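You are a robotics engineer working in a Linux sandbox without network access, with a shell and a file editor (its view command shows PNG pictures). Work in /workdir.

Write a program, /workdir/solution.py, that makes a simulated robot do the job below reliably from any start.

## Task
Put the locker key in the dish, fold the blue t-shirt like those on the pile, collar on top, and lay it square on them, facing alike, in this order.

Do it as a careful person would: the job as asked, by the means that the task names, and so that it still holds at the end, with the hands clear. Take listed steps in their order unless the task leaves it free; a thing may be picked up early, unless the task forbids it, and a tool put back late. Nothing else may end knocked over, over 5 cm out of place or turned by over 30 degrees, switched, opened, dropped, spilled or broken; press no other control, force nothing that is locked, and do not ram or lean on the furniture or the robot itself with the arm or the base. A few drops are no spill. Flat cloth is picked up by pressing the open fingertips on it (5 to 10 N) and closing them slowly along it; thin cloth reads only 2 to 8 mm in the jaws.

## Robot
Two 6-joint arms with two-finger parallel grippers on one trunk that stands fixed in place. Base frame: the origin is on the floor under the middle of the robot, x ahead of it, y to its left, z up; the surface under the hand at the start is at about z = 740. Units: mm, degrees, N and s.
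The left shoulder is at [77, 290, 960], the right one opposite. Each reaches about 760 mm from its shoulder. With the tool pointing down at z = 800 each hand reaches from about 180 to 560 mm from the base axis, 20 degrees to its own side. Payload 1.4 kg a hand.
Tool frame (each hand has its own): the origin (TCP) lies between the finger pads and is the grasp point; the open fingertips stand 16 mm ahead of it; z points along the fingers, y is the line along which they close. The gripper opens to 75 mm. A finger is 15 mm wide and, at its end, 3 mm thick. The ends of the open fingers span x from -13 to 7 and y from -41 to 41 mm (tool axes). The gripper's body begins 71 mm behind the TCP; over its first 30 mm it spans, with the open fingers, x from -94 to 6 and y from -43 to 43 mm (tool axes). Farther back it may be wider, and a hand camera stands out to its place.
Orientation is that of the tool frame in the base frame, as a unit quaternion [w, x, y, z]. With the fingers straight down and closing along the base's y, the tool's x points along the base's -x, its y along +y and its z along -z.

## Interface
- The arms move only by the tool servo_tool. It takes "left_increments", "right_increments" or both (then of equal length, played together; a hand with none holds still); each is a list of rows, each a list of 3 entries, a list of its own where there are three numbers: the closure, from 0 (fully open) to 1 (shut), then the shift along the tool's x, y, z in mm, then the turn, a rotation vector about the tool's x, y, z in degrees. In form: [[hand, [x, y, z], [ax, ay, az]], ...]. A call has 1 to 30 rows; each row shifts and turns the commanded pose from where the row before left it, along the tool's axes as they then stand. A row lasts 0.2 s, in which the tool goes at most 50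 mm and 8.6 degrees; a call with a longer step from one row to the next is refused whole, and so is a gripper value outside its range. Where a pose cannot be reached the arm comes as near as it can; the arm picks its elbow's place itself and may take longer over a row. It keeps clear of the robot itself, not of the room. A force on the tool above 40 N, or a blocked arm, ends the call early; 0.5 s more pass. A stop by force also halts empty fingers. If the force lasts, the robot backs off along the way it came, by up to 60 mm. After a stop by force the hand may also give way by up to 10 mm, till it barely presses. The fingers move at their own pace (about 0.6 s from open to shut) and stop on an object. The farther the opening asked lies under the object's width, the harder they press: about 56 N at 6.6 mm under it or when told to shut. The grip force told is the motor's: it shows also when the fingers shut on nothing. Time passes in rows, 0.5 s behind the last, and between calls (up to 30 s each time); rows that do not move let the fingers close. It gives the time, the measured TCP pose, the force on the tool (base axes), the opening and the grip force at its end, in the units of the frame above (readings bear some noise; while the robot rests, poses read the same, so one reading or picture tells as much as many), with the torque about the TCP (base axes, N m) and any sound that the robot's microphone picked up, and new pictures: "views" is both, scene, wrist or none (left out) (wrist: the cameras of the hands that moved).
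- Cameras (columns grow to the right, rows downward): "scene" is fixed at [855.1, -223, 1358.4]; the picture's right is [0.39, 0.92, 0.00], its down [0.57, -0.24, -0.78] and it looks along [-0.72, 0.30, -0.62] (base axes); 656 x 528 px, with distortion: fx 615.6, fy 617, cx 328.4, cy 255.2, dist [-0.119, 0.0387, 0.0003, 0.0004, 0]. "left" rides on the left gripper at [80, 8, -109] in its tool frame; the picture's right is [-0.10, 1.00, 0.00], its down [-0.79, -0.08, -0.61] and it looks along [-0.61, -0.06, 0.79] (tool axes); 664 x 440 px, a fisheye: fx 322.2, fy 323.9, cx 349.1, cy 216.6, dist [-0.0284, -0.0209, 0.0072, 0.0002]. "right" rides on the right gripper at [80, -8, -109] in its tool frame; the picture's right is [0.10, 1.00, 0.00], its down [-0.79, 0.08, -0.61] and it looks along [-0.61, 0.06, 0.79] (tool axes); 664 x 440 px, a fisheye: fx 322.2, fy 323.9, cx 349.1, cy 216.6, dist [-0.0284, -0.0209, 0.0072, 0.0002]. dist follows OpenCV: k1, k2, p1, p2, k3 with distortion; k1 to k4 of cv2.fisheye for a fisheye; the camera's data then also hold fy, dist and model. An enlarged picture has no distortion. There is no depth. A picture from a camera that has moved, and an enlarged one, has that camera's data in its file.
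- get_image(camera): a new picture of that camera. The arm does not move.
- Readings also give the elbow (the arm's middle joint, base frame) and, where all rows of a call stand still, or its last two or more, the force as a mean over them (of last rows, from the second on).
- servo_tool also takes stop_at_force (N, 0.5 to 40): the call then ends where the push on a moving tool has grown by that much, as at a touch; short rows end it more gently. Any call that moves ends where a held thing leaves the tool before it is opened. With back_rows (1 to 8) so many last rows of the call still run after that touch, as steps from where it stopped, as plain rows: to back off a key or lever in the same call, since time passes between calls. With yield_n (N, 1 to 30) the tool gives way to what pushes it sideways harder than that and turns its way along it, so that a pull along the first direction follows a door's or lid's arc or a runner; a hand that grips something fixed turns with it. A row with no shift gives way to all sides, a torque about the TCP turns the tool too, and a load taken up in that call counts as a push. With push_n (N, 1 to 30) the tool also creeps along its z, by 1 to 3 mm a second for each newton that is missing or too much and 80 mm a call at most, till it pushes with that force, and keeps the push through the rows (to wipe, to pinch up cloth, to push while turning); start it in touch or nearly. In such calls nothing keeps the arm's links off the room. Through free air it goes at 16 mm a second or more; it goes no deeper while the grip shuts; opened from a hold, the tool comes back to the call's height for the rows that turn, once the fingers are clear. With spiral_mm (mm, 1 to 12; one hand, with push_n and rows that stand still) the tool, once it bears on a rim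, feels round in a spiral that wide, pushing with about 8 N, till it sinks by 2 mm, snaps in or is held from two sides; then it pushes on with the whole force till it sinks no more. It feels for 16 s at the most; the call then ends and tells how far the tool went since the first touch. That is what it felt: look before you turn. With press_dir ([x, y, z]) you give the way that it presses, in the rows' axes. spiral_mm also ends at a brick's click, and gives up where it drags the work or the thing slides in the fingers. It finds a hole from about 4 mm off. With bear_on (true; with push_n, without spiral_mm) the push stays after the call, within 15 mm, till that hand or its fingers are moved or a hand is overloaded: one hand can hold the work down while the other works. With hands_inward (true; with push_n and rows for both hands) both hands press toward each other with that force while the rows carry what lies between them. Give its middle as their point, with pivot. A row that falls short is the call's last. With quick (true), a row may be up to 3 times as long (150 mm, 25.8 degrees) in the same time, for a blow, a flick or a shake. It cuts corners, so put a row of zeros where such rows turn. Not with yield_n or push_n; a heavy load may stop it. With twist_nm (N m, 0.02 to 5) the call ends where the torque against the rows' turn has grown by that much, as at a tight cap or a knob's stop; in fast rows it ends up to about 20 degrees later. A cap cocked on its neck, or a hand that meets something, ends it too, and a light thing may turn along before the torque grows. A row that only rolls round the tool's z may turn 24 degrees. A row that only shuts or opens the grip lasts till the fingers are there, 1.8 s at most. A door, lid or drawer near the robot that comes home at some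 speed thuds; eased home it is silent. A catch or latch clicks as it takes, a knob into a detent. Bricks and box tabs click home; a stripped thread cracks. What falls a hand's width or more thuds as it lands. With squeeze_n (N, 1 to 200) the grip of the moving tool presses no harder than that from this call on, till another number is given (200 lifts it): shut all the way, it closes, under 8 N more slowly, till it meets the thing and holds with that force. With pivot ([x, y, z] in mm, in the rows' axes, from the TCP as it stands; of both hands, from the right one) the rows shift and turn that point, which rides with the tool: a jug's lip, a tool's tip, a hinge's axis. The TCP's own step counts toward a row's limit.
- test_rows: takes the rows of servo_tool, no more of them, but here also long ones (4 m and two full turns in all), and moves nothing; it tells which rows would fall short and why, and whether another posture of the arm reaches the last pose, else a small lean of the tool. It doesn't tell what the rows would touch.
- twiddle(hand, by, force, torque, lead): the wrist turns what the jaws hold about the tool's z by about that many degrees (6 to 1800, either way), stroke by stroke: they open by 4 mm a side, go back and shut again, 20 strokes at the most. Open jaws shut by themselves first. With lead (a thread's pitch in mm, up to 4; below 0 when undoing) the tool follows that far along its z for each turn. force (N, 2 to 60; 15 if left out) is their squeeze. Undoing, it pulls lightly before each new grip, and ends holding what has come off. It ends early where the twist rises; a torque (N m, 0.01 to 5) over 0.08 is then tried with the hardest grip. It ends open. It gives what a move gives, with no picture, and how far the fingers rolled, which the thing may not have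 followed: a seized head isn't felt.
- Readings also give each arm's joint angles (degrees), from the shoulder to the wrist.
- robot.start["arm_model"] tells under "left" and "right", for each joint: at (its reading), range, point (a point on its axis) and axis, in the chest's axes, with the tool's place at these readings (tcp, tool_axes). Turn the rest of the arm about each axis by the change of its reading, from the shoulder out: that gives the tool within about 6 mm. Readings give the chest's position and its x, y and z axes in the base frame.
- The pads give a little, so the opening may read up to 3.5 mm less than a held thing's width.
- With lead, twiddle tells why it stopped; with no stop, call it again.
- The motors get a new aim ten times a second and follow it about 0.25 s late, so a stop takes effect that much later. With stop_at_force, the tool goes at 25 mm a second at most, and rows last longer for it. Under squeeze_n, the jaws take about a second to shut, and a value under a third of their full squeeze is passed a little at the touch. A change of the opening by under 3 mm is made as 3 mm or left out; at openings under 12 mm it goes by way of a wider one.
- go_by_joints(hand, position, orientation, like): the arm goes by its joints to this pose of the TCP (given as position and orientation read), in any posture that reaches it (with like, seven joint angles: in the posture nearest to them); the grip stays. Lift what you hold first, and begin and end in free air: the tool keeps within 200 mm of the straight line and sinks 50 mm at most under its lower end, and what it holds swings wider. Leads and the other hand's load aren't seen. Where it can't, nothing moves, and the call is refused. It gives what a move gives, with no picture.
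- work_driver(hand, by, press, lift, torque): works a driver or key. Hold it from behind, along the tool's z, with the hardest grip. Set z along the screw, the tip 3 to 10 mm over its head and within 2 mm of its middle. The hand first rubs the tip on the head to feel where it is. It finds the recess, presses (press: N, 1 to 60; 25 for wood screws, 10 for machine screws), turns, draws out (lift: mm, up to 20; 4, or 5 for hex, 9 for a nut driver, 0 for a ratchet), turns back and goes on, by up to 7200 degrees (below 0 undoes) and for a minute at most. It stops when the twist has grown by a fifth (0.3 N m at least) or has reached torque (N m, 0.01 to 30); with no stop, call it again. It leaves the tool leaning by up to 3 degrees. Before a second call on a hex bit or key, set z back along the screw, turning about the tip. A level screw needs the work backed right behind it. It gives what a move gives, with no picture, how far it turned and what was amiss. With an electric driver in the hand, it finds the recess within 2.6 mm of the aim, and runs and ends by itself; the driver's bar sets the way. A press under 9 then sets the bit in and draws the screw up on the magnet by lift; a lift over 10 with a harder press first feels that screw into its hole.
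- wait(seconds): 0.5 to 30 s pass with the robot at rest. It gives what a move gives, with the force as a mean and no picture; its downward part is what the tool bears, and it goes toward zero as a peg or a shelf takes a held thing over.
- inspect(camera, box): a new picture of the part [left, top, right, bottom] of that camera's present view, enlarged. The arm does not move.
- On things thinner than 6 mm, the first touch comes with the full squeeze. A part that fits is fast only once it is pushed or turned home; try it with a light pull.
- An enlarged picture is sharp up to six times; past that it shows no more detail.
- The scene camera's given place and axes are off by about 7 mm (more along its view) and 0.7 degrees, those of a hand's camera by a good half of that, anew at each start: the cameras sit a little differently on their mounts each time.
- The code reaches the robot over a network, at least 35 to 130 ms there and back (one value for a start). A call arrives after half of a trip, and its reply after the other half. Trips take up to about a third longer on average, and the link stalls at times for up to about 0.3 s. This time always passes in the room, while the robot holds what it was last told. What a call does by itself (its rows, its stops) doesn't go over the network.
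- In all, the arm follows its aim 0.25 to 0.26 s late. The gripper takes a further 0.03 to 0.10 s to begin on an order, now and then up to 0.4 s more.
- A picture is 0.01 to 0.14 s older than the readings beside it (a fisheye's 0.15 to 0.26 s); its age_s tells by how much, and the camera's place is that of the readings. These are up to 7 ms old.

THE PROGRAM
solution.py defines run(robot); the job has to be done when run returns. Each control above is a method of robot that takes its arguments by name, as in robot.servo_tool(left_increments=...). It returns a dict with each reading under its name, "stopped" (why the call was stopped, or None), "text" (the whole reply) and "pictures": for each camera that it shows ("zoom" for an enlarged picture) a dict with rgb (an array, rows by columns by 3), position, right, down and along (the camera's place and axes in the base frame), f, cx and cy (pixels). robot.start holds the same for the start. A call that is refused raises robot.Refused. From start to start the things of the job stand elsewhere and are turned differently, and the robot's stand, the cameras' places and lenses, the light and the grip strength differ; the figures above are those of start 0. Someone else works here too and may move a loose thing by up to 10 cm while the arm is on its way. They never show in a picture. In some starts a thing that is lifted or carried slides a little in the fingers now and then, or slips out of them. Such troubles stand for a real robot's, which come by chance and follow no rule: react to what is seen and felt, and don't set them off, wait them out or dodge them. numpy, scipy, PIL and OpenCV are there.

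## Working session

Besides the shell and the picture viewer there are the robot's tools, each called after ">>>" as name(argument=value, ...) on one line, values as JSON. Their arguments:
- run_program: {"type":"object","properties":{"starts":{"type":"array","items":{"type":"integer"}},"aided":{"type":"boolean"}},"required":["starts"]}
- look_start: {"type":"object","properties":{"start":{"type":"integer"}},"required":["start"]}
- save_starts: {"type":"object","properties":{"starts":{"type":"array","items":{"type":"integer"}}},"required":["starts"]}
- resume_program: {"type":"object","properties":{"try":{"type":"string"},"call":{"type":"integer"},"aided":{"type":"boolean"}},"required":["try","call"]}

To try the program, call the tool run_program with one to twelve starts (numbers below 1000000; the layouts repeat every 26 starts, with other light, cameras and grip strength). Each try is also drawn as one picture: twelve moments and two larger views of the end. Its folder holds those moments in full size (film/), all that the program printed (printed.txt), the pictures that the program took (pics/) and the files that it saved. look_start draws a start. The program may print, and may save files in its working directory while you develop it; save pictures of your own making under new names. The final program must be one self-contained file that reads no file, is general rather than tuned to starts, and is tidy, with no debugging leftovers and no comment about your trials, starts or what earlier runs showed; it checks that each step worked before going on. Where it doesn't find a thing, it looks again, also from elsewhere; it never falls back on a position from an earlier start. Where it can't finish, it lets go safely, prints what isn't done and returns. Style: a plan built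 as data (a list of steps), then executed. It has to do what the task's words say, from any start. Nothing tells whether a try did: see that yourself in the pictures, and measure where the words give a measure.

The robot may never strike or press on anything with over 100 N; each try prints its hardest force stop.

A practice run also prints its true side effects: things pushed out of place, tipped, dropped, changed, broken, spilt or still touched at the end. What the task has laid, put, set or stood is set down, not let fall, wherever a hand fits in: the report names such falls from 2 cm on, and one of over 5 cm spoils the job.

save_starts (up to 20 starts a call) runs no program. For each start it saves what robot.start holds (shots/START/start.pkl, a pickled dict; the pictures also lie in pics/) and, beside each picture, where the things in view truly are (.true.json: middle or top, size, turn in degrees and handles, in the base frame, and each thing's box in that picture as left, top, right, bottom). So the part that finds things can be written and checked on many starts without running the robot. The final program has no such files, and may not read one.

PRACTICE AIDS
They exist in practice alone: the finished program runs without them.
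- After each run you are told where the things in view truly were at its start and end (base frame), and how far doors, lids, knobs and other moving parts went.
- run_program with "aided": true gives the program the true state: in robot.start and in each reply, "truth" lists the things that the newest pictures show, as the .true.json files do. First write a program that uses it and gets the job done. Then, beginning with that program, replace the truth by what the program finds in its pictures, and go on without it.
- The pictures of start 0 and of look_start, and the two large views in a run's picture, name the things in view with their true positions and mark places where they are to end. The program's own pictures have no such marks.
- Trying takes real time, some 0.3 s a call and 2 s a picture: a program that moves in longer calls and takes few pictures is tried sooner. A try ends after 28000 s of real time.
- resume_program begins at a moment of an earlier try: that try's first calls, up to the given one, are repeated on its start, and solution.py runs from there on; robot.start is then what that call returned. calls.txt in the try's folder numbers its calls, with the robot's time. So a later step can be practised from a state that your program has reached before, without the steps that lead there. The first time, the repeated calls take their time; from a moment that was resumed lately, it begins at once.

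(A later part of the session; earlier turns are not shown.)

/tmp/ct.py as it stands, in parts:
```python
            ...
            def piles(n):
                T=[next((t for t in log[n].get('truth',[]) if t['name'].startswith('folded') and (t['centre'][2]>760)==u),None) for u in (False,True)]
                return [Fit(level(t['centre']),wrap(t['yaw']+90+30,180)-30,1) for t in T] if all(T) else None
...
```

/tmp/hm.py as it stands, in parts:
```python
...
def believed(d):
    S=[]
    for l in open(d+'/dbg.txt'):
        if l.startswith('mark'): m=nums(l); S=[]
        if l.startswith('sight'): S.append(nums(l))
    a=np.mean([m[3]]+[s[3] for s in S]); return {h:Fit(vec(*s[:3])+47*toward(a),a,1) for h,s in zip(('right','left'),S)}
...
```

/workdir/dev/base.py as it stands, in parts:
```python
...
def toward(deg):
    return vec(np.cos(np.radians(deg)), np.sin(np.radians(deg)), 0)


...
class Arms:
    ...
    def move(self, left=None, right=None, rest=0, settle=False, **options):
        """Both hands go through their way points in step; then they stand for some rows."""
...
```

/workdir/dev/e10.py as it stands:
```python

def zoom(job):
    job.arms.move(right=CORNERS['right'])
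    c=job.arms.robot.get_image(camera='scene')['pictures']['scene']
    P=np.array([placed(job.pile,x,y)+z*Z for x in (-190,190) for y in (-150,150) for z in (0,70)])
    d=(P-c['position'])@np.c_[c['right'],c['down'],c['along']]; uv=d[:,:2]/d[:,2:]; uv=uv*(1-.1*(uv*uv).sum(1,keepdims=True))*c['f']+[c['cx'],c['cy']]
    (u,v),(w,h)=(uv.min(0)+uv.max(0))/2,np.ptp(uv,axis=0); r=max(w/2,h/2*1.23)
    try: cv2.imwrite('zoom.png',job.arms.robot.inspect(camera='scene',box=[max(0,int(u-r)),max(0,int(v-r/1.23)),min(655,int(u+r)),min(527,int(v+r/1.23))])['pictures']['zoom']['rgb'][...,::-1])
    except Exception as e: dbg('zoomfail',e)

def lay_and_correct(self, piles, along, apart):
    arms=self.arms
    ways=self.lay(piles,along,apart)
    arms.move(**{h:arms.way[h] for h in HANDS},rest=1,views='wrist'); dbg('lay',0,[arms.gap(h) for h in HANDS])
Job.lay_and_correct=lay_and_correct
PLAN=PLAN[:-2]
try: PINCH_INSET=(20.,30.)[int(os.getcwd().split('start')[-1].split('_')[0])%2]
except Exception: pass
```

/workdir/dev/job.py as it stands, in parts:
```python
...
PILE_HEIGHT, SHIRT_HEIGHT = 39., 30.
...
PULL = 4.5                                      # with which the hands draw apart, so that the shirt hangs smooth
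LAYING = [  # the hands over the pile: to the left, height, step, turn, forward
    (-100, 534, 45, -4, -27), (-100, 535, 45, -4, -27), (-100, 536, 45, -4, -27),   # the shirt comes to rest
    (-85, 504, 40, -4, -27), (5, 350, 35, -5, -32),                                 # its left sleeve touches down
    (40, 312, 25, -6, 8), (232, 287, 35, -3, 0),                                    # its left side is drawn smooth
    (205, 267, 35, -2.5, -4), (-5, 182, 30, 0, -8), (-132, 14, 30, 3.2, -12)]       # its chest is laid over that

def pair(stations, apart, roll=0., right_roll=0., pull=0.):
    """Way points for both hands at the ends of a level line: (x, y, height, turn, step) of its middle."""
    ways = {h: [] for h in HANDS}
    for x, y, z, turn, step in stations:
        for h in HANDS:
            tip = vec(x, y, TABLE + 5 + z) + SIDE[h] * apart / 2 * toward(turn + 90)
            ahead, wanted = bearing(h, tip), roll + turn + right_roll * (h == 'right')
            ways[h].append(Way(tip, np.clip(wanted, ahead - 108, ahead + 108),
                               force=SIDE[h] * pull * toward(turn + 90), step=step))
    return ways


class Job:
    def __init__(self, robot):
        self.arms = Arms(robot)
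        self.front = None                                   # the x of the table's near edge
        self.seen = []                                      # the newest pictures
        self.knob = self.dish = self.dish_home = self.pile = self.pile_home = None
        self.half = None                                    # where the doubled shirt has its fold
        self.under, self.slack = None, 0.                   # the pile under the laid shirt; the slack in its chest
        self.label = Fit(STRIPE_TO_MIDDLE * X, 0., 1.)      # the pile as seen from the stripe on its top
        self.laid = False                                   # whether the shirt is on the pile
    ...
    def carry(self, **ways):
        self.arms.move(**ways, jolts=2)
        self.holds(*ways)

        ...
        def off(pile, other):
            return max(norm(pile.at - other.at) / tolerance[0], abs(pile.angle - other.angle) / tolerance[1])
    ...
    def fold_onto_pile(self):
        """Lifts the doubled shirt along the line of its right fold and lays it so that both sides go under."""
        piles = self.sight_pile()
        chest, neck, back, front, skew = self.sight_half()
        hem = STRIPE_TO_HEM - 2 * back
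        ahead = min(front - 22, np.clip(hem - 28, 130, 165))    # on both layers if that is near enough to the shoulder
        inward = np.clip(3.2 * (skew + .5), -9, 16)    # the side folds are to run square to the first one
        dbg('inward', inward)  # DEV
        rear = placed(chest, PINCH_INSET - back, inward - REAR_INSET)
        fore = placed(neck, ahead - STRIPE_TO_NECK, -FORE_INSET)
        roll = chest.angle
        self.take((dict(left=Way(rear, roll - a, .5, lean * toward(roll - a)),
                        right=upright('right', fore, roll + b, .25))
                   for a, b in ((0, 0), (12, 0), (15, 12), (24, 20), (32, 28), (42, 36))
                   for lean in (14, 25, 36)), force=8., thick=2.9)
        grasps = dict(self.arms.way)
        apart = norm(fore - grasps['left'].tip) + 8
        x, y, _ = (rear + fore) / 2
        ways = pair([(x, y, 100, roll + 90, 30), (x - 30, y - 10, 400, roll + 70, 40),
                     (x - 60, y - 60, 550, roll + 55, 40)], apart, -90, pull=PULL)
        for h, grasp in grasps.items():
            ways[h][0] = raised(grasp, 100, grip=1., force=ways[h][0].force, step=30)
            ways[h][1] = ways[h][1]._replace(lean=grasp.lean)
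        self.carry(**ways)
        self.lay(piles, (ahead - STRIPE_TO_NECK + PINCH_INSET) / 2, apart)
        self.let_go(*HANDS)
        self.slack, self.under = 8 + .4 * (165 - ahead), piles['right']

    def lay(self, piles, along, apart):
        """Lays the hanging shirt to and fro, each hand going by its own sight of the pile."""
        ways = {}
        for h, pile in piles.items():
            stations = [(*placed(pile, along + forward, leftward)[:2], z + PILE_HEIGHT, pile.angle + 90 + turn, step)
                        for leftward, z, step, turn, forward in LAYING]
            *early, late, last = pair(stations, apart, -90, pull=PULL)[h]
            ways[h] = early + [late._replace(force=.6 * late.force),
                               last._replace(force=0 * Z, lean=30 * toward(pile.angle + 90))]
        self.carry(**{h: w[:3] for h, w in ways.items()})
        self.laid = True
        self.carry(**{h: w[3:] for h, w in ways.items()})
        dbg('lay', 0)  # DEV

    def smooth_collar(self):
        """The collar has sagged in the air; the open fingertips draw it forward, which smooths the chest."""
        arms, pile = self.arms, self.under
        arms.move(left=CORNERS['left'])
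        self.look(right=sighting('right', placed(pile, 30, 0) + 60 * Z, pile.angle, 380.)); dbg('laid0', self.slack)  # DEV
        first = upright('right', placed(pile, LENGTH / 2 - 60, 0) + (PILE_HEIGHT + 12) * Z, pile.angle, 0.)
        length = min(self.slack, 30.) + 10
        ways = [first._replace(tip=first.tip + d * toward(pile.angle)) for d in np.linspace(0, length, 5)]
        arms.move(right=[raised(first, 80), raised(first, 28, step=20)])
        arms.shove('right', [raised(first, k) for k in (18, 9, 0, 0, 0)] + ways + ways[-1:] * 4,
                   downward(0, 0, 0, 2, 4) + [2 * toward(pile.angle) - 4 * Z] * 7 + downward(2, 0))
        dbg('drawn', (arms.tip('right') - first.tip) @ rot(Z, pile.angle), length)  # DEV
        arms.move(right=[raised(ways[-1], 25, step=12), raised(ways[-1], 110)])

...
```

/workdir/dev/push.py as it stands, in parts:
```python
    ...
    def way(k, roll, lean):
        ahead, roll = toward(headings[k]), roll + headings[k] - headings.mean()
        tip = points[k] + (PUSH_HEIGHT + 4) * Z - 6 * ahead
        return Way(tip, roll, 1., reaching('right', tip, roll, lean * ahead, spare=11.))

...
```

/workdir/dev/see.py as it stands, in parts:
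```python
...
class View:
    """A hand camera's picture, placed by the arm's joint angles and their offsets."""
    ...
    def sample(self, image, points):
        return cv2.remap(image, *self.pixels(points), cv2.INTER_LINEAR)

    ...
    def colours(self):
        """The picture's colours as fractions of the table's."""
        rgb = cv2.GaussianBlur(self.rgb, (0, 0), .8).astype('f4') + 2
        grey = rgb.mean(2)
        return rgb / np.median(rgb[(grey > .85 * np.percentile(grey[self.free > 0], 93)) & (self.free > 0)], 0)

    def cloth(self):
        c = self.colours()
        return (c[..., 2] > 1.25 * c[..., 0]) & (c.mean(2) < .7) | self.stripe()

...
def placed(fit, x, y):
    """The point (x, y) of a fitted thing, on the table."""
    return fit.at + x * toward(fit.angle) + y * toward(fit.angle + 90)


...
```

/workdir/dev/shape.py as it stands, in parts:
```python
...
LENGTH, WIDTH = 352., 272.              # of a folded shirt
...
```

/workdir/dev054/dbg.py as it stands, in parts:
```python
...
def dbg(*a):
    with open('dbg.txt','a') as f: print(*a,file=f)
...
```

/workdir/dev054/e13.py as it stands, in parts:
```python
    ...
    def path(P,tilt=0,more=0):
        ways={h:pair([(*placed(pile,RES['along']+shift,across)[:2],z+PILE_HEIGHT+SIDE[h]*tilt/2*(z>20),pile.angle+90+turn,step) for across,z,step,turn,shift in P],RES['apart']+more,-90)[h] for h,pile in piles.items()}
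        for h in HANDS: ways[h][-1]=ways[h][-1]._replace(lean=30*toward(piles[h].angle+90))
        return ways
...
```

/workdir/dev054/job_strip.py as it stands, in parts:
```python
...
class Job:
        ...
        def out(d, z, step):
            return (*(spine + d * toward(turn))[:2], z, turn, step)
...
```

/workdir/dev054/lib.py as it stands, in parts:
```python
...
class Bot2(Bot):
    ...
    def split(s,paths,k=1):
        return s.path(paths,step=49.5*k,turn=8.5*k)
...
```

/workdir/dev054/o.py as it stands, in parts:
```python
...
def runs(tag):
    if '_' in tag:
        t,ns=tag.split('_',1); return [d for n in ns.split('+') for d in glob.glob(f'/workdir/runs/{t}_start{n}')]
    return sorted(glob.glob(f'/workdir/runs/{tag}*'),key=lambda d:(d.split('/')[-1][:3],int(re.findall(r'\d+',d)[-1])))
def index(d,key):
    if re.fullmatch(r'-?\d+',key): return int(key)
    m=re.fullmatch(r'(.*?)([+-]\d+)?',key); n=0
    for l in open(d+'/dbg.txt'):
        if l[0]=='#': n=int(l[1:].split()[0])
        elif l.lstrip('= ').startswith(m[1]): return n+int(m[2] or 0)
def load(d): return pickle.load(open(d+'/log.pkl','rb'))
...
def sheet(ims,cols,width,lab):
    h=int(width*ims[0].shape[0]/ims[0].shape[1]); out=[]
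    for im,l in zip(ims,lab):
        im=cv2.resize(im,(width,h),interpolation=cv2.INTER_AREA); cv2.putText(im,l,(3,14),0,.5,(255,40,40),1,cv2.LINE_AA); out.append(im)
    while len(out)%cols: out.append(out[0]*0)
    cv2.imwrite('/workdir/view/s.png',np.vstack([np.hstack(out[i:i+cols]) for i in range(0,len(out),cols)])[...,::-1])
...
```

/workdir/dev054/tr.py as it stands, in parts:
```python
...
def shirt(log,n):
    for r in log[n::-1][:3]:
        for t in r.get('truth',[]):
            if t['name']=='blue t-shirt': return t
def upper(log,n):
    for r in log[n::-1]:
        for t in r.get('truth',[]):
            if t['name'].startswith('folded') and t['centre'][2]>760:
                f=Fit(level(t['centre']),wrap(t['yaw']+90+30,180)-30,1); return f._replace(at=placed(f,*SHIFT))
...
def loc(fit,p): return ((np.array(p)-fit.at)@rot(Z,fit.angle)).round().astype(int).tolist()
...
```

View /workdir/view/s.png

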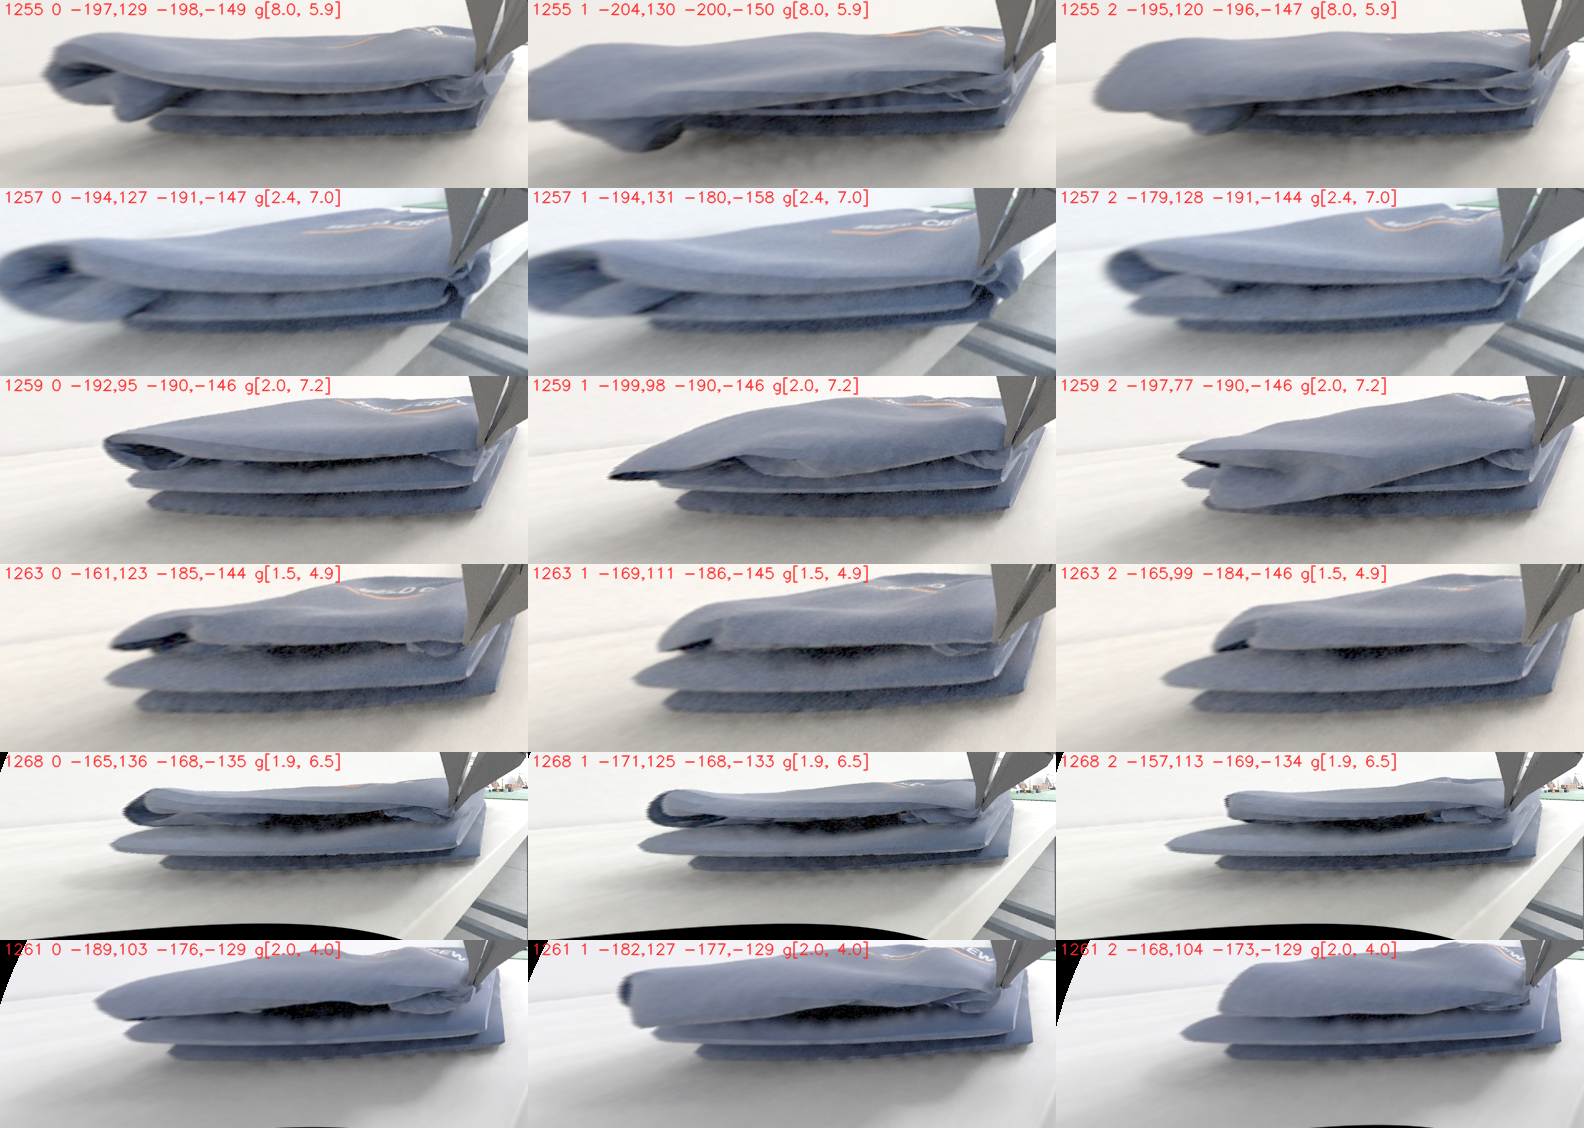

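```bash
cd /workdir; python3 - <<'E'
import sys; sys.path.insert(0,'/workdir/dev')
from tr import *
for i,d in enumerate(runs('057')):
    log=load(d); n=len(log)-1
    k=[k for k in range(n,0,-1) if sum(t['name'].startswith('folded') and t['centre'][2]>760 for t in log[k].get('truth',[]))][0]
    t=shirt(log,k); pile=upper(log,k)
    if i==0:
        for x in log[k]['truth']: print(x)
    print(d[-4:],{a:t[a] for a in t if a in('size','yaw')},loc(pile,t['centre']),round(pile.angle))
E
```

```text
{'name': 'locker key', 'centre': [307.0, 475.0, 752.0], 'size': [58.0, 34.0, 17.0], 'yaw': 150.0, 'tilt': 0, 'foot_top_z': [744.0, 761.0]}
{'name': 'dish', 'top': [313.0, 479.0, 744.0], 'size': [94.0, 94.0], 'yaw': -122.0}
{'name': 'blue t-shirt', 'centre': [475.0, -423.0, 791.0], 'corners': [[616.0, -247.0, 802.0], [296.0, -339.0, 802.0], [340.0, -591.0, 800.0], [659.0, -516.0, 780.0]], 'top_z': 818.0, 'own_corners': [[617.0, -337.0, 781.0], [599.0, -456.0, 781.0], [494.0, -394.0, 784.0], [533.0, -437.0, 780.0]], 'lies_open': 0.3, 'neck': [656.0, -380.0, 781.0]}
{'name': 'folded blue t-shirt', 'centre': [485.0, -414.0, 769.0], 'size': [286.0, 372.0, 20.0], 'yaw': -75.0, 'tilt': 0, 'foot_top_z': [760.0, 779.0]}
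{'name': 'folded blue t-shirt', 'centre': [493.0, -416.0, 749.0], 'size': [286.0, 372.0, 20.0], 'yaw': -77.0, 'tilt': 0, 'foot_top_z': [736.0, 762.0]}
1289 {} [-12, -6, 51] 15
1290 {} [-40, -18, 51] 6
1291 {} [-8, -4, 50] -7
1292 {} [-17, 2, 51] 4
1293 {} [-38, -2, 49] 5
1294 {} [-14, -4, 52] 5
1295 {} [-38, -7, 52] -5
1296 {} [-22, -8, 52] -10
1297 {} [5, 1, 52] 4
1298 {} [-20, 9, 50] -4
1299 {} [-17, -9, 51] -12
1313 {} [-30, 3, 53] 5
```

```bash
cd /workdir; cat > /tmp/hm4.py <<'E'
exec(open('/tmp/hm.py').read().split("for d in runs")[0])
R=[]
for d in runs(sys.argv[1]):
    log=load(d); off=log[-1]['offsets']; pile=upper(log,index(d,'mark')); B=believed(d)
    for k in range(4):
        n=index(d,'lay %d'%k)
        if n is None: continue
        t=shirt(log,n); c=np.array([loc(pile,p)[:2] for p in t['corners']]); RL=c[np.argmax(c@(-1,1))]; FL=c[np.argmax(c@(1,1))]
        w=View(log[n],'left',off['left']); P=B['left']
        xs,zs=np.meshgrid(np.arange(-90,-250,-1.),np.arange(0,100,1.))
        pts=placed(P,0,128)+xs[...,None]*toward(P.angle)+zs[...,None]*Z
        m=w.sample(w.cloth().astype('f4'),pts); m2=w.sample((w.cloth()|(w.colours().max(2)<.3)).astype('f4'),pts)
        R.append(dict(st=int(d[-4:]),k=k,RL=RL,FL=FL,e=-90-m.sum(1),e2=-90-m2.sum(1),e3=-90-np.argmax(np.cumsum(m-.2,1),1),im=w.sample(gam(w.rgb),pts),m=m))
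pickle.dump(R,open('/tmp/hm4.pkl','wb'))
ims=[];lab=[]
for r in R:
    if r['k']==0:
        im=cv2.resize(r['im'],None,fx=2,fy=2)
        for z in range(100): im[2*z,min(319,int(2*(-90-r['e3'][z])))]=(255,0,0)
        for z in (20,36,48,80): im[2*z,::4]=(0,255,0)
        ims.append(im[::-1,::-1].copy()); lab.append('%d %s'%(r['st'],r['RL']))
sheet(ims,5,320,lab)
E
python3 /tmp/hm4.py '05[56]'
```

```text
(no output)
```

View /workdir/view/s.png

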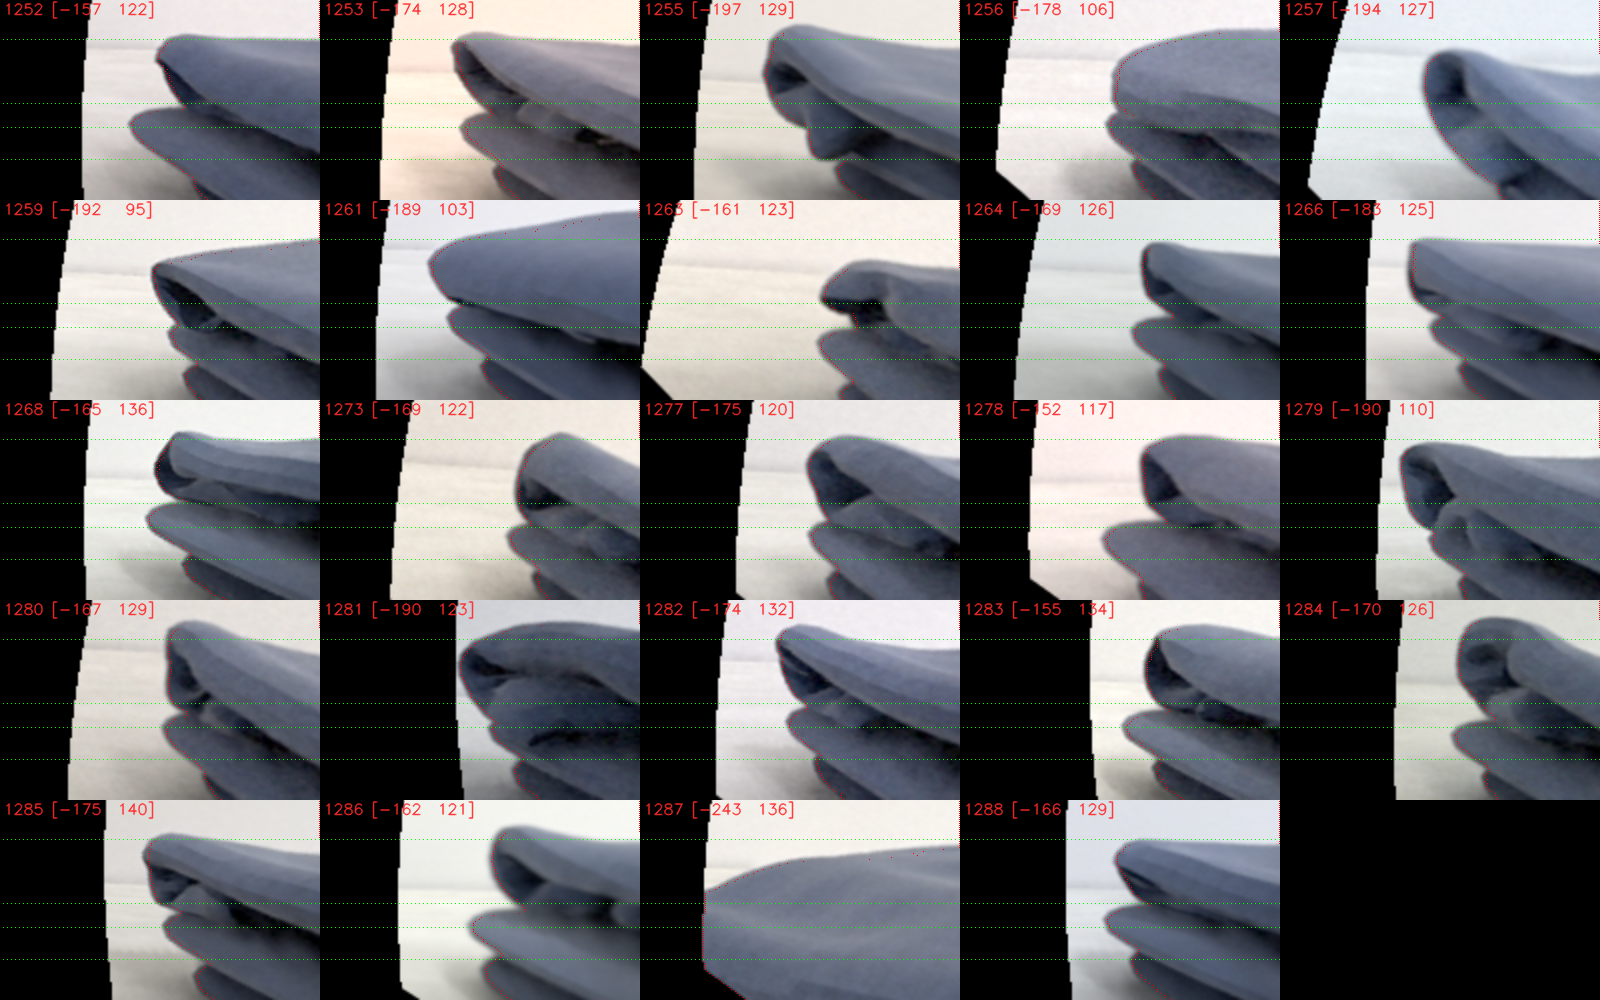

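```bash
cd /workdir; cat > /tmp/hm5.py <<'E'
import pickle,numpy as np
R=[r for r in pickle.load(open('/tmp/hm4.pkl','rb')) if r['st']!=1287]
for sel in (0,3):
  Q=[r for r in R if r['k']<=sel]; y=np.array([r['RL'][0] for r in Q]); out=[]
  for e in ('e','e2','e3'):
    for a,b in ((20,36),(20,40),(20,43),(15,30),(4,40),(2,15)):
      for c in (48,54,60):
       for f in ('min','mean'):
        P=np.array([getattr(r[e][a:b],f)() for r in Q]); S=np.array([r[e][c:80].min() for r in Q])
        for w in (1,.7):
            x=S-w*(P-P.mean())-P.mean(); p=np.polyfit(x,y,1); out.append((round((y-np.polyval(p,x)).std(),1),e,a,b,c,f,w,p.round(2).tolist(),round(P.mean())))
  print(round(y.std(),1)); [print(o) for o in sorted(out)[:8]]
E
python3 /tmp/hm5.py
```

```text
12.8
(np.float64(5.1), 'e3', 20, 36, 60, 'min', 1, [1.2, -172.16], -169)
(np.float64(5.3), 'e3', 20, 36, 48, 'min', 1, [1.21, -171.83], -169)
(np.float64(5.4), 'e3', 4, 40, 60, 'min', 1, [1.28, -173.31], -170)
(np.float64(5.4), 'e3', 20, 36, 54, 'min', 1, [1.2, -171.89], -169)
(np.float64(5.4), 'e3', 20, 40, 60, 'min', 1, [1.28, -173.31], -170)
(np.float64(5.6), 'e2', 20, 36, 48, 'min', 0.7, [1.21, -172.46], -170)
(np.float64(5.6), 'e2', 20, 36, 48, 'min', 1, [1.2, -172.48], -170)
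(np.float64(5.6), 'e3', 4, 40, 48, 'min', 0.7, [1.27, -172.98], -170)
16.6
(np.float64(8.7), 'e2', 20, 36, 48, 'min', 0.7, [1.16, -176.15], -171)
(np.float64(8.7), 'e3', 20, 36, 48, 'min', 0.7, [1.14, -175.83], -171)
(np.float64(8.8), 'e3', 4, 40, 48, 'min', 0.7, [1.19, -177.37], -172)
(np.float64(8.8), 'e3', 20, 40, 48, 'min', 0.7, [1.19, -177.37], -172)
(np.float64(8.9), 'e', 4, 40, 48, 'min', 0.7, [1.19, -177.35], -172)
(np.float64(8.9), 'e', 20, 40, 48, 'min', 0.7, [1.19, -177.35], -172)
(np.float64(8.9), 'e2', 4, 40, 48, 'min', 0.7, [1.2, -177.69], -172)
(np.float64(8.9), 'e2', 20, 40, 48, 'min', 0.7, [1.2, -177.69], -172)
```

```bash
cd /workdir; rm -rf dev057; mkdir dev057; cp dev/{base,see,cal,shape,push,job}.py dev057/
python3 - <<'E'
p='/workdir/dev/job.py'; s=open(p).read()
def rep(a,b):
    global s
    assert s.count(a)==1,(s.count(a),a)
    s=s.replace(a,b)
a=s.index("LAYING = ["); b=s.index("def pair(")
s=s[:a]+'''LAYING = [  # the hands over the pile: to the left, height, step, turn, forward, and their share of a correction
    (-100, 534, 45, -4, -22, 1), (-100, 535, 45, -4, -22, 1), (-100, 536, 45, -4, -22, 1),  # the shirt comes to rest
    (-85, 504, 40, -4, -22, 1), (5, 350, 35, -5, -27, 1),                           # its left sleeve touches down
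    (40, 312, 25, -6, 13, 1), (232, 287, 35, -3, 5, 1),                             # its left side is drawn smooth
    (205, 267, 35, -2.5, 0, .8), (-5, 182, 30, 0, -7, .4), (-132, 14, 30, 3.2, -13, 0)]     # its chest is laid on that


'''+s[b:]
rep('''class Job:
''','''def laying(piles, along, apart, correction=0.):
    """Way points that lay the hanging shirt to and fro; each hand goes by its own sight of the pile."""
    ways = {}
    for h, pile in piles.items():
        stations = [(*placed(pile, along + forward + share * correction, leftward)[:2], z + PILE_HEIGHT,
                     pile.angle + 90 + turn, step) for leftward, z, step, turn, forward, share in LAYING]
        *early, late, last = pair(stations, apart, -90, pull=PULL)[h]
        ways[h] = early + [late._replace(force=.6 * late.force),
                           last._replace(force=0 * Z, lean=30 * toward(pile.angle + 90))]
    return ways


class Job:
''')
a=s.index("    def lay(self"); b=s.index("    def smooth_collar")
s=s[:a]+'''    def lay(self, ways):
        self.carry(**{h: w[:3] for h, w in ways.items()})
        self.laid = True
        self.carry(**{h: w[3:] for h, w in ways.items()})

    def lay_square(self, piles, along, apart):
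        """Lays the shirt and looks along its near edge; if its left side has come down askew, it is laid again."""
        arms, ways = self.arms, laying(piles, along, apart)
        self.lay(ways)
        arms.move(left=arms.way['left'], rest=1, views='wrist')
        lead = corner_lead(View(arms.now, 'left', arms.offsets['left']), piles['left'])
        dbg('lay', 0, lead)  # DEV
        if not -14 < lead < 8:
            self.carry(**{h: [w[-2], w[-3]._replace(tip=(w[-3].tip + w[-2].tip) / 2 + 130 * Z), w[3]]
                          for h, w in ways.items()})
            self.lay(laying(piles, along, apart, np.clip(-1 - lead, -25, 35)))
            arms.move(left=arms.way['left'], rest=1, views='wrist')  # DEV
            dbg('lay', 1, corner_lead(View(arms.now, 'left', arms.offsets['left']), piles['left']))  # DEV

'''+s[b:]
rep("self.lay(piles, (ahead","self.lay_square(piles, (ahead")
open(p,'w').write(s)
p='/workdir/dev/shape.py'; s=open(p).read()
s+='''

def corner_lead(view, pile):
    """How far the near left corner of a laid shirt is ahead of the pile's, from a look along their near edge."""
    x, z = np.meshgrid(np.arange(-90, -250, -1.), np.arange(4, 80.))
    wall = placed(pile, 0, WIDTH / 2 - 8) + x[..., None] * toward(pile.angle) + z[..., None] * Z
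    edge = x[0, np.argmax(np.cumsum(view.sample(view.cloth().astype('f4'), wall) - .2, 1), 1)]
    return 1.2 * (edge[z[:, 0] > 49].min() - max(edge[z[:, 0] < 38].min(), -LENGTH / 2 - 14))
'''
open(p,'w').write(s)
E
(cat dev/e9.py; echo 'PLAN=PLAN[:-2]') > dev/e10.py; bash dev/mk.sh dev/job.py dev/e10.py; python3 dev/fake.py none "0,290,(560,-440,5)"; awk 'length>120 && !/# DEV/{print FILENAME FNR": "$0}' dev/job.py dev/shape.py
```

```text
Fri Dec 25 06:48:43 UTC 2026
Done.
== 0 290 (560, -440, 5) 281.8 92
== fetch_pile drag [-126.   90.  119.]
== fetch_pile drag [111. -90. 119.]
== fetch_pile drag [-126.  150.   86.]
```

>>> run_program(starts=[1300,1301,1302,1316,1319,1321,1322,1323,1325,1339,1304,1307], aided=true)

```text
start 1300: the program ran to its end; ended at 273 s after 88 calls; force stops 0; side effects: crew pile was pushed out of place; picture: runs/058_start1300/film.png
truly, at the start (base frame, mm): locker key middle [303.0, -184.0, 748.0], turned 86.0 degrees; dish top [340.0, 257.0, 744.0], turned -86.0 degrees; blue t-shirt middle [467.0, -84.0, 755.0], its own corners (two of the hem, then the upper outer ends) [[648.0, 204.0, 742.0], [287.0, 176.0, 742.0], [372.0, -88.0, 741.0], [561.0, -69.0, 741.0]], the middle of its top edge [453.0, -171.0, 772.0], 39% lying open; dish middle [340.0, 257.0, 752.0], turned -86.0 degrees; folded blue t-shirt middle [488.0, -553.0, 769.0], turned -84.0 degrees; folded blue t-shirt middle [504.0, -553.0, 749.0], turned -86.0 degrees
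truly, at the end (base frame, mm): locker key middle [331.0, 484.0, 752.0], turned 154.0 degrees; dish top [338.0, 484.0, 744.0], turned -86.0 degrees; blue t-shirt middle [498.0, -321.0, 791.0], its own corners (two of the hem, then the upper outer ends) [[529.0, -372.0, 785.0], [502.0, -452.0, 785.0], [538.0, -406.0, 783.0], [486.0, -388.0, 780.0]], the middle of its top edge [593.0, -506.0, 781.0], 32% lying open
Done.

start 1301: the program ran to its end; ended at 280 s after 91 calls; force stops 0; side effects: crew pile was pushed out of place; picture: runs/058_start1301/film.png
truly, at the start (base frame, mm): locker key middle [396.0, -120.0, 748.0], turned 91.0 degrees; dish top [476.0, 432.0, 744.0], turned -119.0 degrees; blue t-shirt middle [567.0, 16.0, 755.0], its own corners (two of the hem, then the upper outer ends) [[748.0, 304.0, 742.0], [387.0, 276.0, 742.0], [472.0, 12.0, 741.0], [661.0, 31.0, 741.0]], the middle of its top edge [553.0, -71.0, 772.0], 39% lying open; dish middle [476.0, 432.0, 752.0], turned -119.0 degrees; folded blue t-shirt middle [557.0, -435.0, 769.0], turned -92.0 degrees; folded blue t-shirt middle [574.0, -445.0, 749.0], turned -94.0 degrees
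truly, at the end (base frame, mm): locker key middle [475.0, 481.0, 752.0], turned 175.0 degrees; dish top [474.0, 482.0, 744.0], turned -119.0 degrees; blue t-shirt middle [485.0, -340.0, 793.0], its own corners (two of the hem, then the upper outer ends) [[530.0, -449.0, 781.0], [480.0, -469.0, 785.0], [540.0, -375.0, 796.0], [474.0, -420.0, 780.0]], the middle of its top edge [564.0, -524.0, 781.0], 30% lying open
Done.

start 1302: the program ran to its end; ended at 285 s after 92 calls; force stops 0; side effects: crew pile was pushed out of place; picture: runs/058_start1302/film.png
truly, at the start (base frame, mm): locker key middle [317.0, -45.0, 748.0], turned 85.0 degrees; dish top [401.0, 455.0, 744.0], turned -107.0 degrees; blue t-shirt middle [467.0, 66.0, 755.0], its own corners (two of the hem, then the upper outer ends) [[648.0, 354.0, 742.0], [287.0, 326.0, 742.0], [372.0, 62.0, 741.0], [561.0, 81.0, 741.0]], the middle of its top edge [453.0, -21.0, 772.0], 39% lying open; dish middle [401.0, 455.0, 752.0], turned -107.0 degrees
truly, at the end (base frame, mm): locker key middle [399.0, 481.0, 752.0], turned 170.0 degrees; dish top [400.0, 482.0, 744.0], turned -107.0 degrees; blue t-shirt middle [500.0, -349.0, 792.0], its own corners (two of the hem, then the upper outer ends) [[549.0, -477.0, 781.0], [456.0, -541.0, 781.0], [517.0, -371.0, 788.0], [477.0, -399.0, 780.0]], the middle of its top edge [582.0, -504.0, 782.0], 28% lying open
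Done.

start 1316: the program ran to its end; ended at 276 s after 93 calls; force stops 0; side effects: crew pile was pushed out of place; picture: runs/058_start1316/film.png
truly, at the start (base frame, mm): locker key middle [367.0, -302.0, 748.0], turned 67.0 degrees; dish top [380.0, 266.0, 744.0], turned -117.0 degrees; blue t-shirt middle [467.0, -84.0, 755.0], its own corners (two of the hem, then the upper outer ends) [[648.0, 204.0, 742.0], [287.0, 176.0, 742.0], [372.0, -88.0, 741.0], [561.0, -69.0, 741.0]], the middle of its top edge [453.0, -171.0, 772.0], 39% lying open; dish middle [380.0, 266.0, 752.0], turned -117.0 degrees
truly, at the end (base frame, mm): locker key middle [369.0, 487.0, 752.0], turned 136.0 degrees; dish top [372.0, 489.0, 744.0], turned -119.0 degrees; blue t-shirt middle [489.0, -333.0, 791.0], its own corners (two of the hem, then the upper outer ends) [[585.0, -437.0, 781.0], [482.0, -471.0, 783.0], [543.0, -365.0, 787.0], [477.0, -402.0, 780.0]], the middle of its top edge [579.0, -498.0, 781.0], 30% lying open
Done.

start 1319: the program ran to its end; ended at 271 s after 85 calls; force stops 0; side effects: crew pile was pushed out of place; picture: runs/058_start1319/film.png
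truly, at the start (base frame, mm): locker key middle [304.0, -68.0, 748.0], turned 62.0 degrees; dish top [342.0, 449.0, 744.0], turned -121.0 degrees; blue t-shirt middle [467.0, 66.0, 755.0], its own corners (two of the hem, then the upper outer ends) [[648.0, 354.0, 742.0], [287.0, 326.0, 742.0], [372.0, 62.0, 741.0], [561.0, 81.0, 741.0]], the middle of its top edge [453.0, -21.0, 772.0], 39% lying open; dish middle [342.0, 449.0, 752.0], turned -121.0 degrees
truly, at the end (base frame, mm): locker key middle [335.0, 481.0, 752.0], turned 165.0 degrees; dish top [338.0, 480.0, 744.0], turned -120.0 degrees; blue t-shirt middle [500.0, -323.0, 792.0], its own corners (two of the hem, then the upper outer ends) [[516.0, -391.0, 792.0], [480.0, -464.0, 787.0], [574.0, -355.0, 794.0], [490.0, -409.0, 780.0]], the middle of its top edge [591.0, -504.0, 781.0], 31% lying open
Done.

start 1321: the program ran to its end; ended at 272 s after 89 calls; force stops 0; side effects: crew pile was pushed out of place; picture: runs/058_start1321/film.png
truly, at the start (base frame, mm): locker key middle [289.0, -116.0, 748.0], turned 91.0 degrees; dish top [354.0, 405.0, 744.0], turned -62.0 degrees; blue t-shirt middle [417.0, 16.0, 755.0], its own corners (two of the hem, then the upper outer ends) [[598.0, 304.0, 742.0], [237.0, 276.0, 742.0], [322.0, 12.0, 741.0], [511.0, 31.0, 741.0]], the middle of its top edge [403.0, -71.0, 772.0], 39% lying open; folded blue t-shirt middle [410.0, -438.0, 769.0], turned -88.0 degrees; folded blue t-shirt middle [427.0, -443.0, 749.0], turned -90.0 degrees; dish middle [354.0, 405.0, 752.0], turned -62.0 degrees
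truly, at the end (base frame, mm): locker key middle [344.0, 489.0, 752.0], turned 175.0 degrees; dish top [352.0, 491.0, 744.0], turned -63.0 degrees; blue t-shirt middle [502.0, -325.0, 792.0], its own corners (two of the hem, then the upper outer ends) [[556.0, -413.0, 781.0], [471.0, -482.0, 785.0], [544.0, -367.0, 789.0], [496.0, -392.0, 780.0]], the middle of its top edge [607.0, -483.0, 781.0], 31% lying open
Done.

start 1322: the program ran to its end; ended at 299 s after 97 calls; force stops 0; side effects: crew pile was pushed out of place; picture: runs/058_start1322/film.png
truly, at the start (base frame, mm): locker key middle [291.0, -192.0, 748.0], turned 66.0 degrees; dish top [380.0, 447.0, 744.0], turned -77.0 degrees; blue t-shirt middle [467.0, 16.0, 755.0], its own corners (two of the hem, then the upper outer ends) [[648.0, 304.0, 742.0], [287.0, 276.0, 742.0], [372.0, 12.0, 741.0], [561.0, 31.0, 741.0]], the middle of its top edge [453.0, -71.0, 772.0], 39% lying open; dish middle [380.0, 447.0, 752.0], turned -77.0 degrees
truly, at the end (base frame, mm): locker key middle [371.0, 476.0, 752.0], turned -175.0 degrees; dish top [379.0, 485.0, 744.0], turned -78.0 degrees; blue t-shirt middle [482.0, -340.0, 794.0], its own corners (two of the hem, then the upper outer ends) [[469.0, -373.0, 801.0], [499.0, -437.0, 794.0], [541.0, -391.0, 795.0], [460.0, -426.0, 787.0]], the middle of its top edge [591.0, -502.0, 781.0], 29% lying open
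Done.

start 1323: the program ran to its end; ended at 311 s after 104 calls; force stops 0; side effects: crew pile was pushed out of place; picture: runs/058_start1323/film.png
truly, at the start (base frame, mm): locker key middle [374.0, -274.0, 748.0], turned 87.0 degrees; dish top [371.0, 250.0, 744.0], turned -88.0 degrees; blue t-shirt middle [517.0, -84.0, 755.0], its own corners (two of the hem, then the upper outer ends) [[698.0, 204.0, 742.0], [337.0, 176.0, 742.0], [422.0, -88.0, 741.0], [611.0, -69.0, 741.0]], the middle of its top edge [503.0, -171.0, 772.0], 39% lying open; dish middle [371.0, 250.0, 752.0], turned -88.0 degrees
truly, at the end (base frame, mm): locker key middle [376.0, 478.0, 752.0], turned 134.0 degrees; dish top [373.0, 478.0, 744.0], turned -87.0 degrees; blue t-shirt middle [494.0, -362.0, 790.0], its own corners (two of the hem, then the upper outer ends) [[604.0, -465.0, 781.0], [473.0, -516.0, 785.0], [541.0, -416.0, 791.0], [499.0, -411.0, 780.0]], the middle of its top edge [562.0, -533.0, 781.0], 31% lying open
Done.

start 1325: the program ran to its end; ended at 302 s after 102 calls; force stops 0; side effects: crew pile was pushed out of place; picture: runs/058_start1325/film.png
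truly, at the start (base frame, mm): locker key middle [364.0, -252.0, 748.0], turned 86.0 degrees; dish top [462.0, 310.0, 744.0], turned -61.0 degrees; blue t-shirt middle [517.0, -84.0, 755.0], its own corners (two of the hem, then the upper outer ends) [[698.0, 204.0, 742.0], [337.0, 176.0, 742.0], [422.0, -88.0, 741.0], [611.0, -69.0, 741.0]], the middle of its top edge [503.0, -171.0, 772.0], 39% lying open; dish middle [462.0, 310.0, 752.0], turned -61.0 degrees; folded blue t-shirt middle [523.0, -555.0, 769.0], turned -93.0 degrees; folded blue t-shirt middle [539.0, -567.0, 749.0], turned -96.0 degrees
truly, at the end (base frame, mm): locker key middle [465.0, 483.0, 752.0], turned 141.0 degrees; dish top [462.0, 481.0, 744.0], turned -60.0 degrees; blue t-shirt middle [468.0, -362.0, 791.0], its own corners (two of the hem, then the upper outer ends) [[593.0, -479.0, 781.0], [476.0, -533.0, 781.0], [516.0, -390.0, 791.0], [460.0, -388.0, 780.0]], the middle of its top edge [555.0, -519.0, 785.0], 30% lying open
Done.

start 1339: the program ran to its end; ended at 293 s after 100 calls; force stops 0; side effects: crew pile was pushed out of place; picture: runs/058_start1339/film.png
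truly, at the start (base frame, mm): locker key middle [300.0, -273.0, 748.0], turned 57.0 degrees; dish top [384.0, 335.0, 744.0], turned -73.0 degrees; blue t-shirt middle [467.0, -34.0, 755.0], its own corners (two of the hem, then the upper outer ends) [[648.0, 254.0, 742.0], [287.0, 226.0, 742.0], [372.0, -38.0, 741.0], [561.0, -19.0, 741.0]], the middle of its top edge [453.0, -121.0, 772.0], 39% lying open; dish middle [384.0, 335.0, 752.0], turned -73.0 degrees
truly, at the end (base frame, mm): locker key middle [384.0, 477.0, 752.0], turned 156.0 degrees; dish top [385.0, 478.0, 744.0], turned -72.0 degrees; blue t-shirt middle [480.0, -353.0, 791.0], its own corners (two of the hem, then the upper outer ends) [[553.0, -466.0, 781.0], [470.0, -496.0, 783.0], [524.0, -397.0, 788.0], [469.0, -415.0, 783.0]], the middle of its top edge [560.0, -518.0, 781.0], 30% lying open
Done.

start 1304: the program ran to its end; ended at 288 s after 98 calls; force stops 0; side effects: crew pile was pushed out of place; picture: runs/058_start1304/film.png
truly, at the start (base frame, mm): locker key middle [389.0, -299.0, 748.0], turned 89.0 degrees; dish top [459.0, 266.0, 744.0], turned -112.0 degrees; blue t-shirt middle [517.0, -84.0, 755.0], its own corners (two of the hem, then the upper outer ends) [[698.0, 204.0, 742.0], [337.0, 176.0, 742.0], [422.0, -88.0, 741.0], [611.0, -69.0, 741.0]], the middle of its top edge [503.0, -171.0, 772.0], 39% lying open; folded blue t-shirt middle [548.0, -534.0, 769.0], turned -84.0 degrees; dish middle [459.0, 266.0, 752.0], turned -112.0 degrees; folded blue t-shirt middle [564.0, -535.0, 749.0], turned -87.0 degrees
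truly, at the end (base frame, mm): locker key middle [455.0, 478.0, 752.0], turned 139.0 degrees; dish top [458.0, 476.0, 744.0], turned -112.0 degrees; blue t-shirt middle [458.0, -302.0, 790.0], its own corners (two of the hem, then the upper outer ends) [[283.0, -284.0, 781.0], [405.0, -94.0, 742.0], [540.0, -373.0, 793.0], [475.0, -465.0, 781.0]], the middle of its top edge [580.0, -504.0, 781.0], 32% lying open
Could not make sure that it lies square: a part of the shirt sticks out.
Could not make sure that it lies square: a part of the shirt sticks out.
Not done: make sure that it lies square.

start 1307: the program ran to its end; ended at 288 s after 94 calls; force stops 0; side effects: crew pile was pushed out of place; picture: runs/058_start1307/film.png
truly, at the start (base frame, mm): locker key middle [302.0, -99.0, 748.0], turned 104.0 degrees; dish top [357.0, 350.0, 744.0], turned -92.0 degrees; blue t-shirt middle [467.0, 16.0, 755.0], its own corners (two of the hem, then the upper outer ends) [[648.0, 304.0, 742.0], [287.0, 276.0, 742.0], [372.0, 12.0, 741.0], [561.0, 31.0, 741.0]], the middle of its top edge [453.0, -71.0, 772.0], 39% lying open; folded blue t-shirt middle [491.0, -405.0, 769.0], turned -86.0 degrees; dish middle [357.0, 350.0, 752.0], turned -92.0 degrees; folded blue t-shirt middle [507.0, -408.0, 749.0], turned -89.0 degrees
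truly, at the end (base frame, mm): locker key middle [351.0, 481.0, 752.0], turned 175.0 degrees; dish top [352.0, 485.0, 744.0], turned -92.0 degrees; blue t-shirt middle [507.0, -347.0, 792.0], its own corners (two of the hem, then the upper outer ends) [[502.0, -443.0, 794.0], [495.0, -489.0, 783.0], [555.0, -374.0, 787.0], [485.0, -465.0, 789.0]], the middle of its top edge [589.0, -528.0, 781.0], 29% lying open
Done.
```

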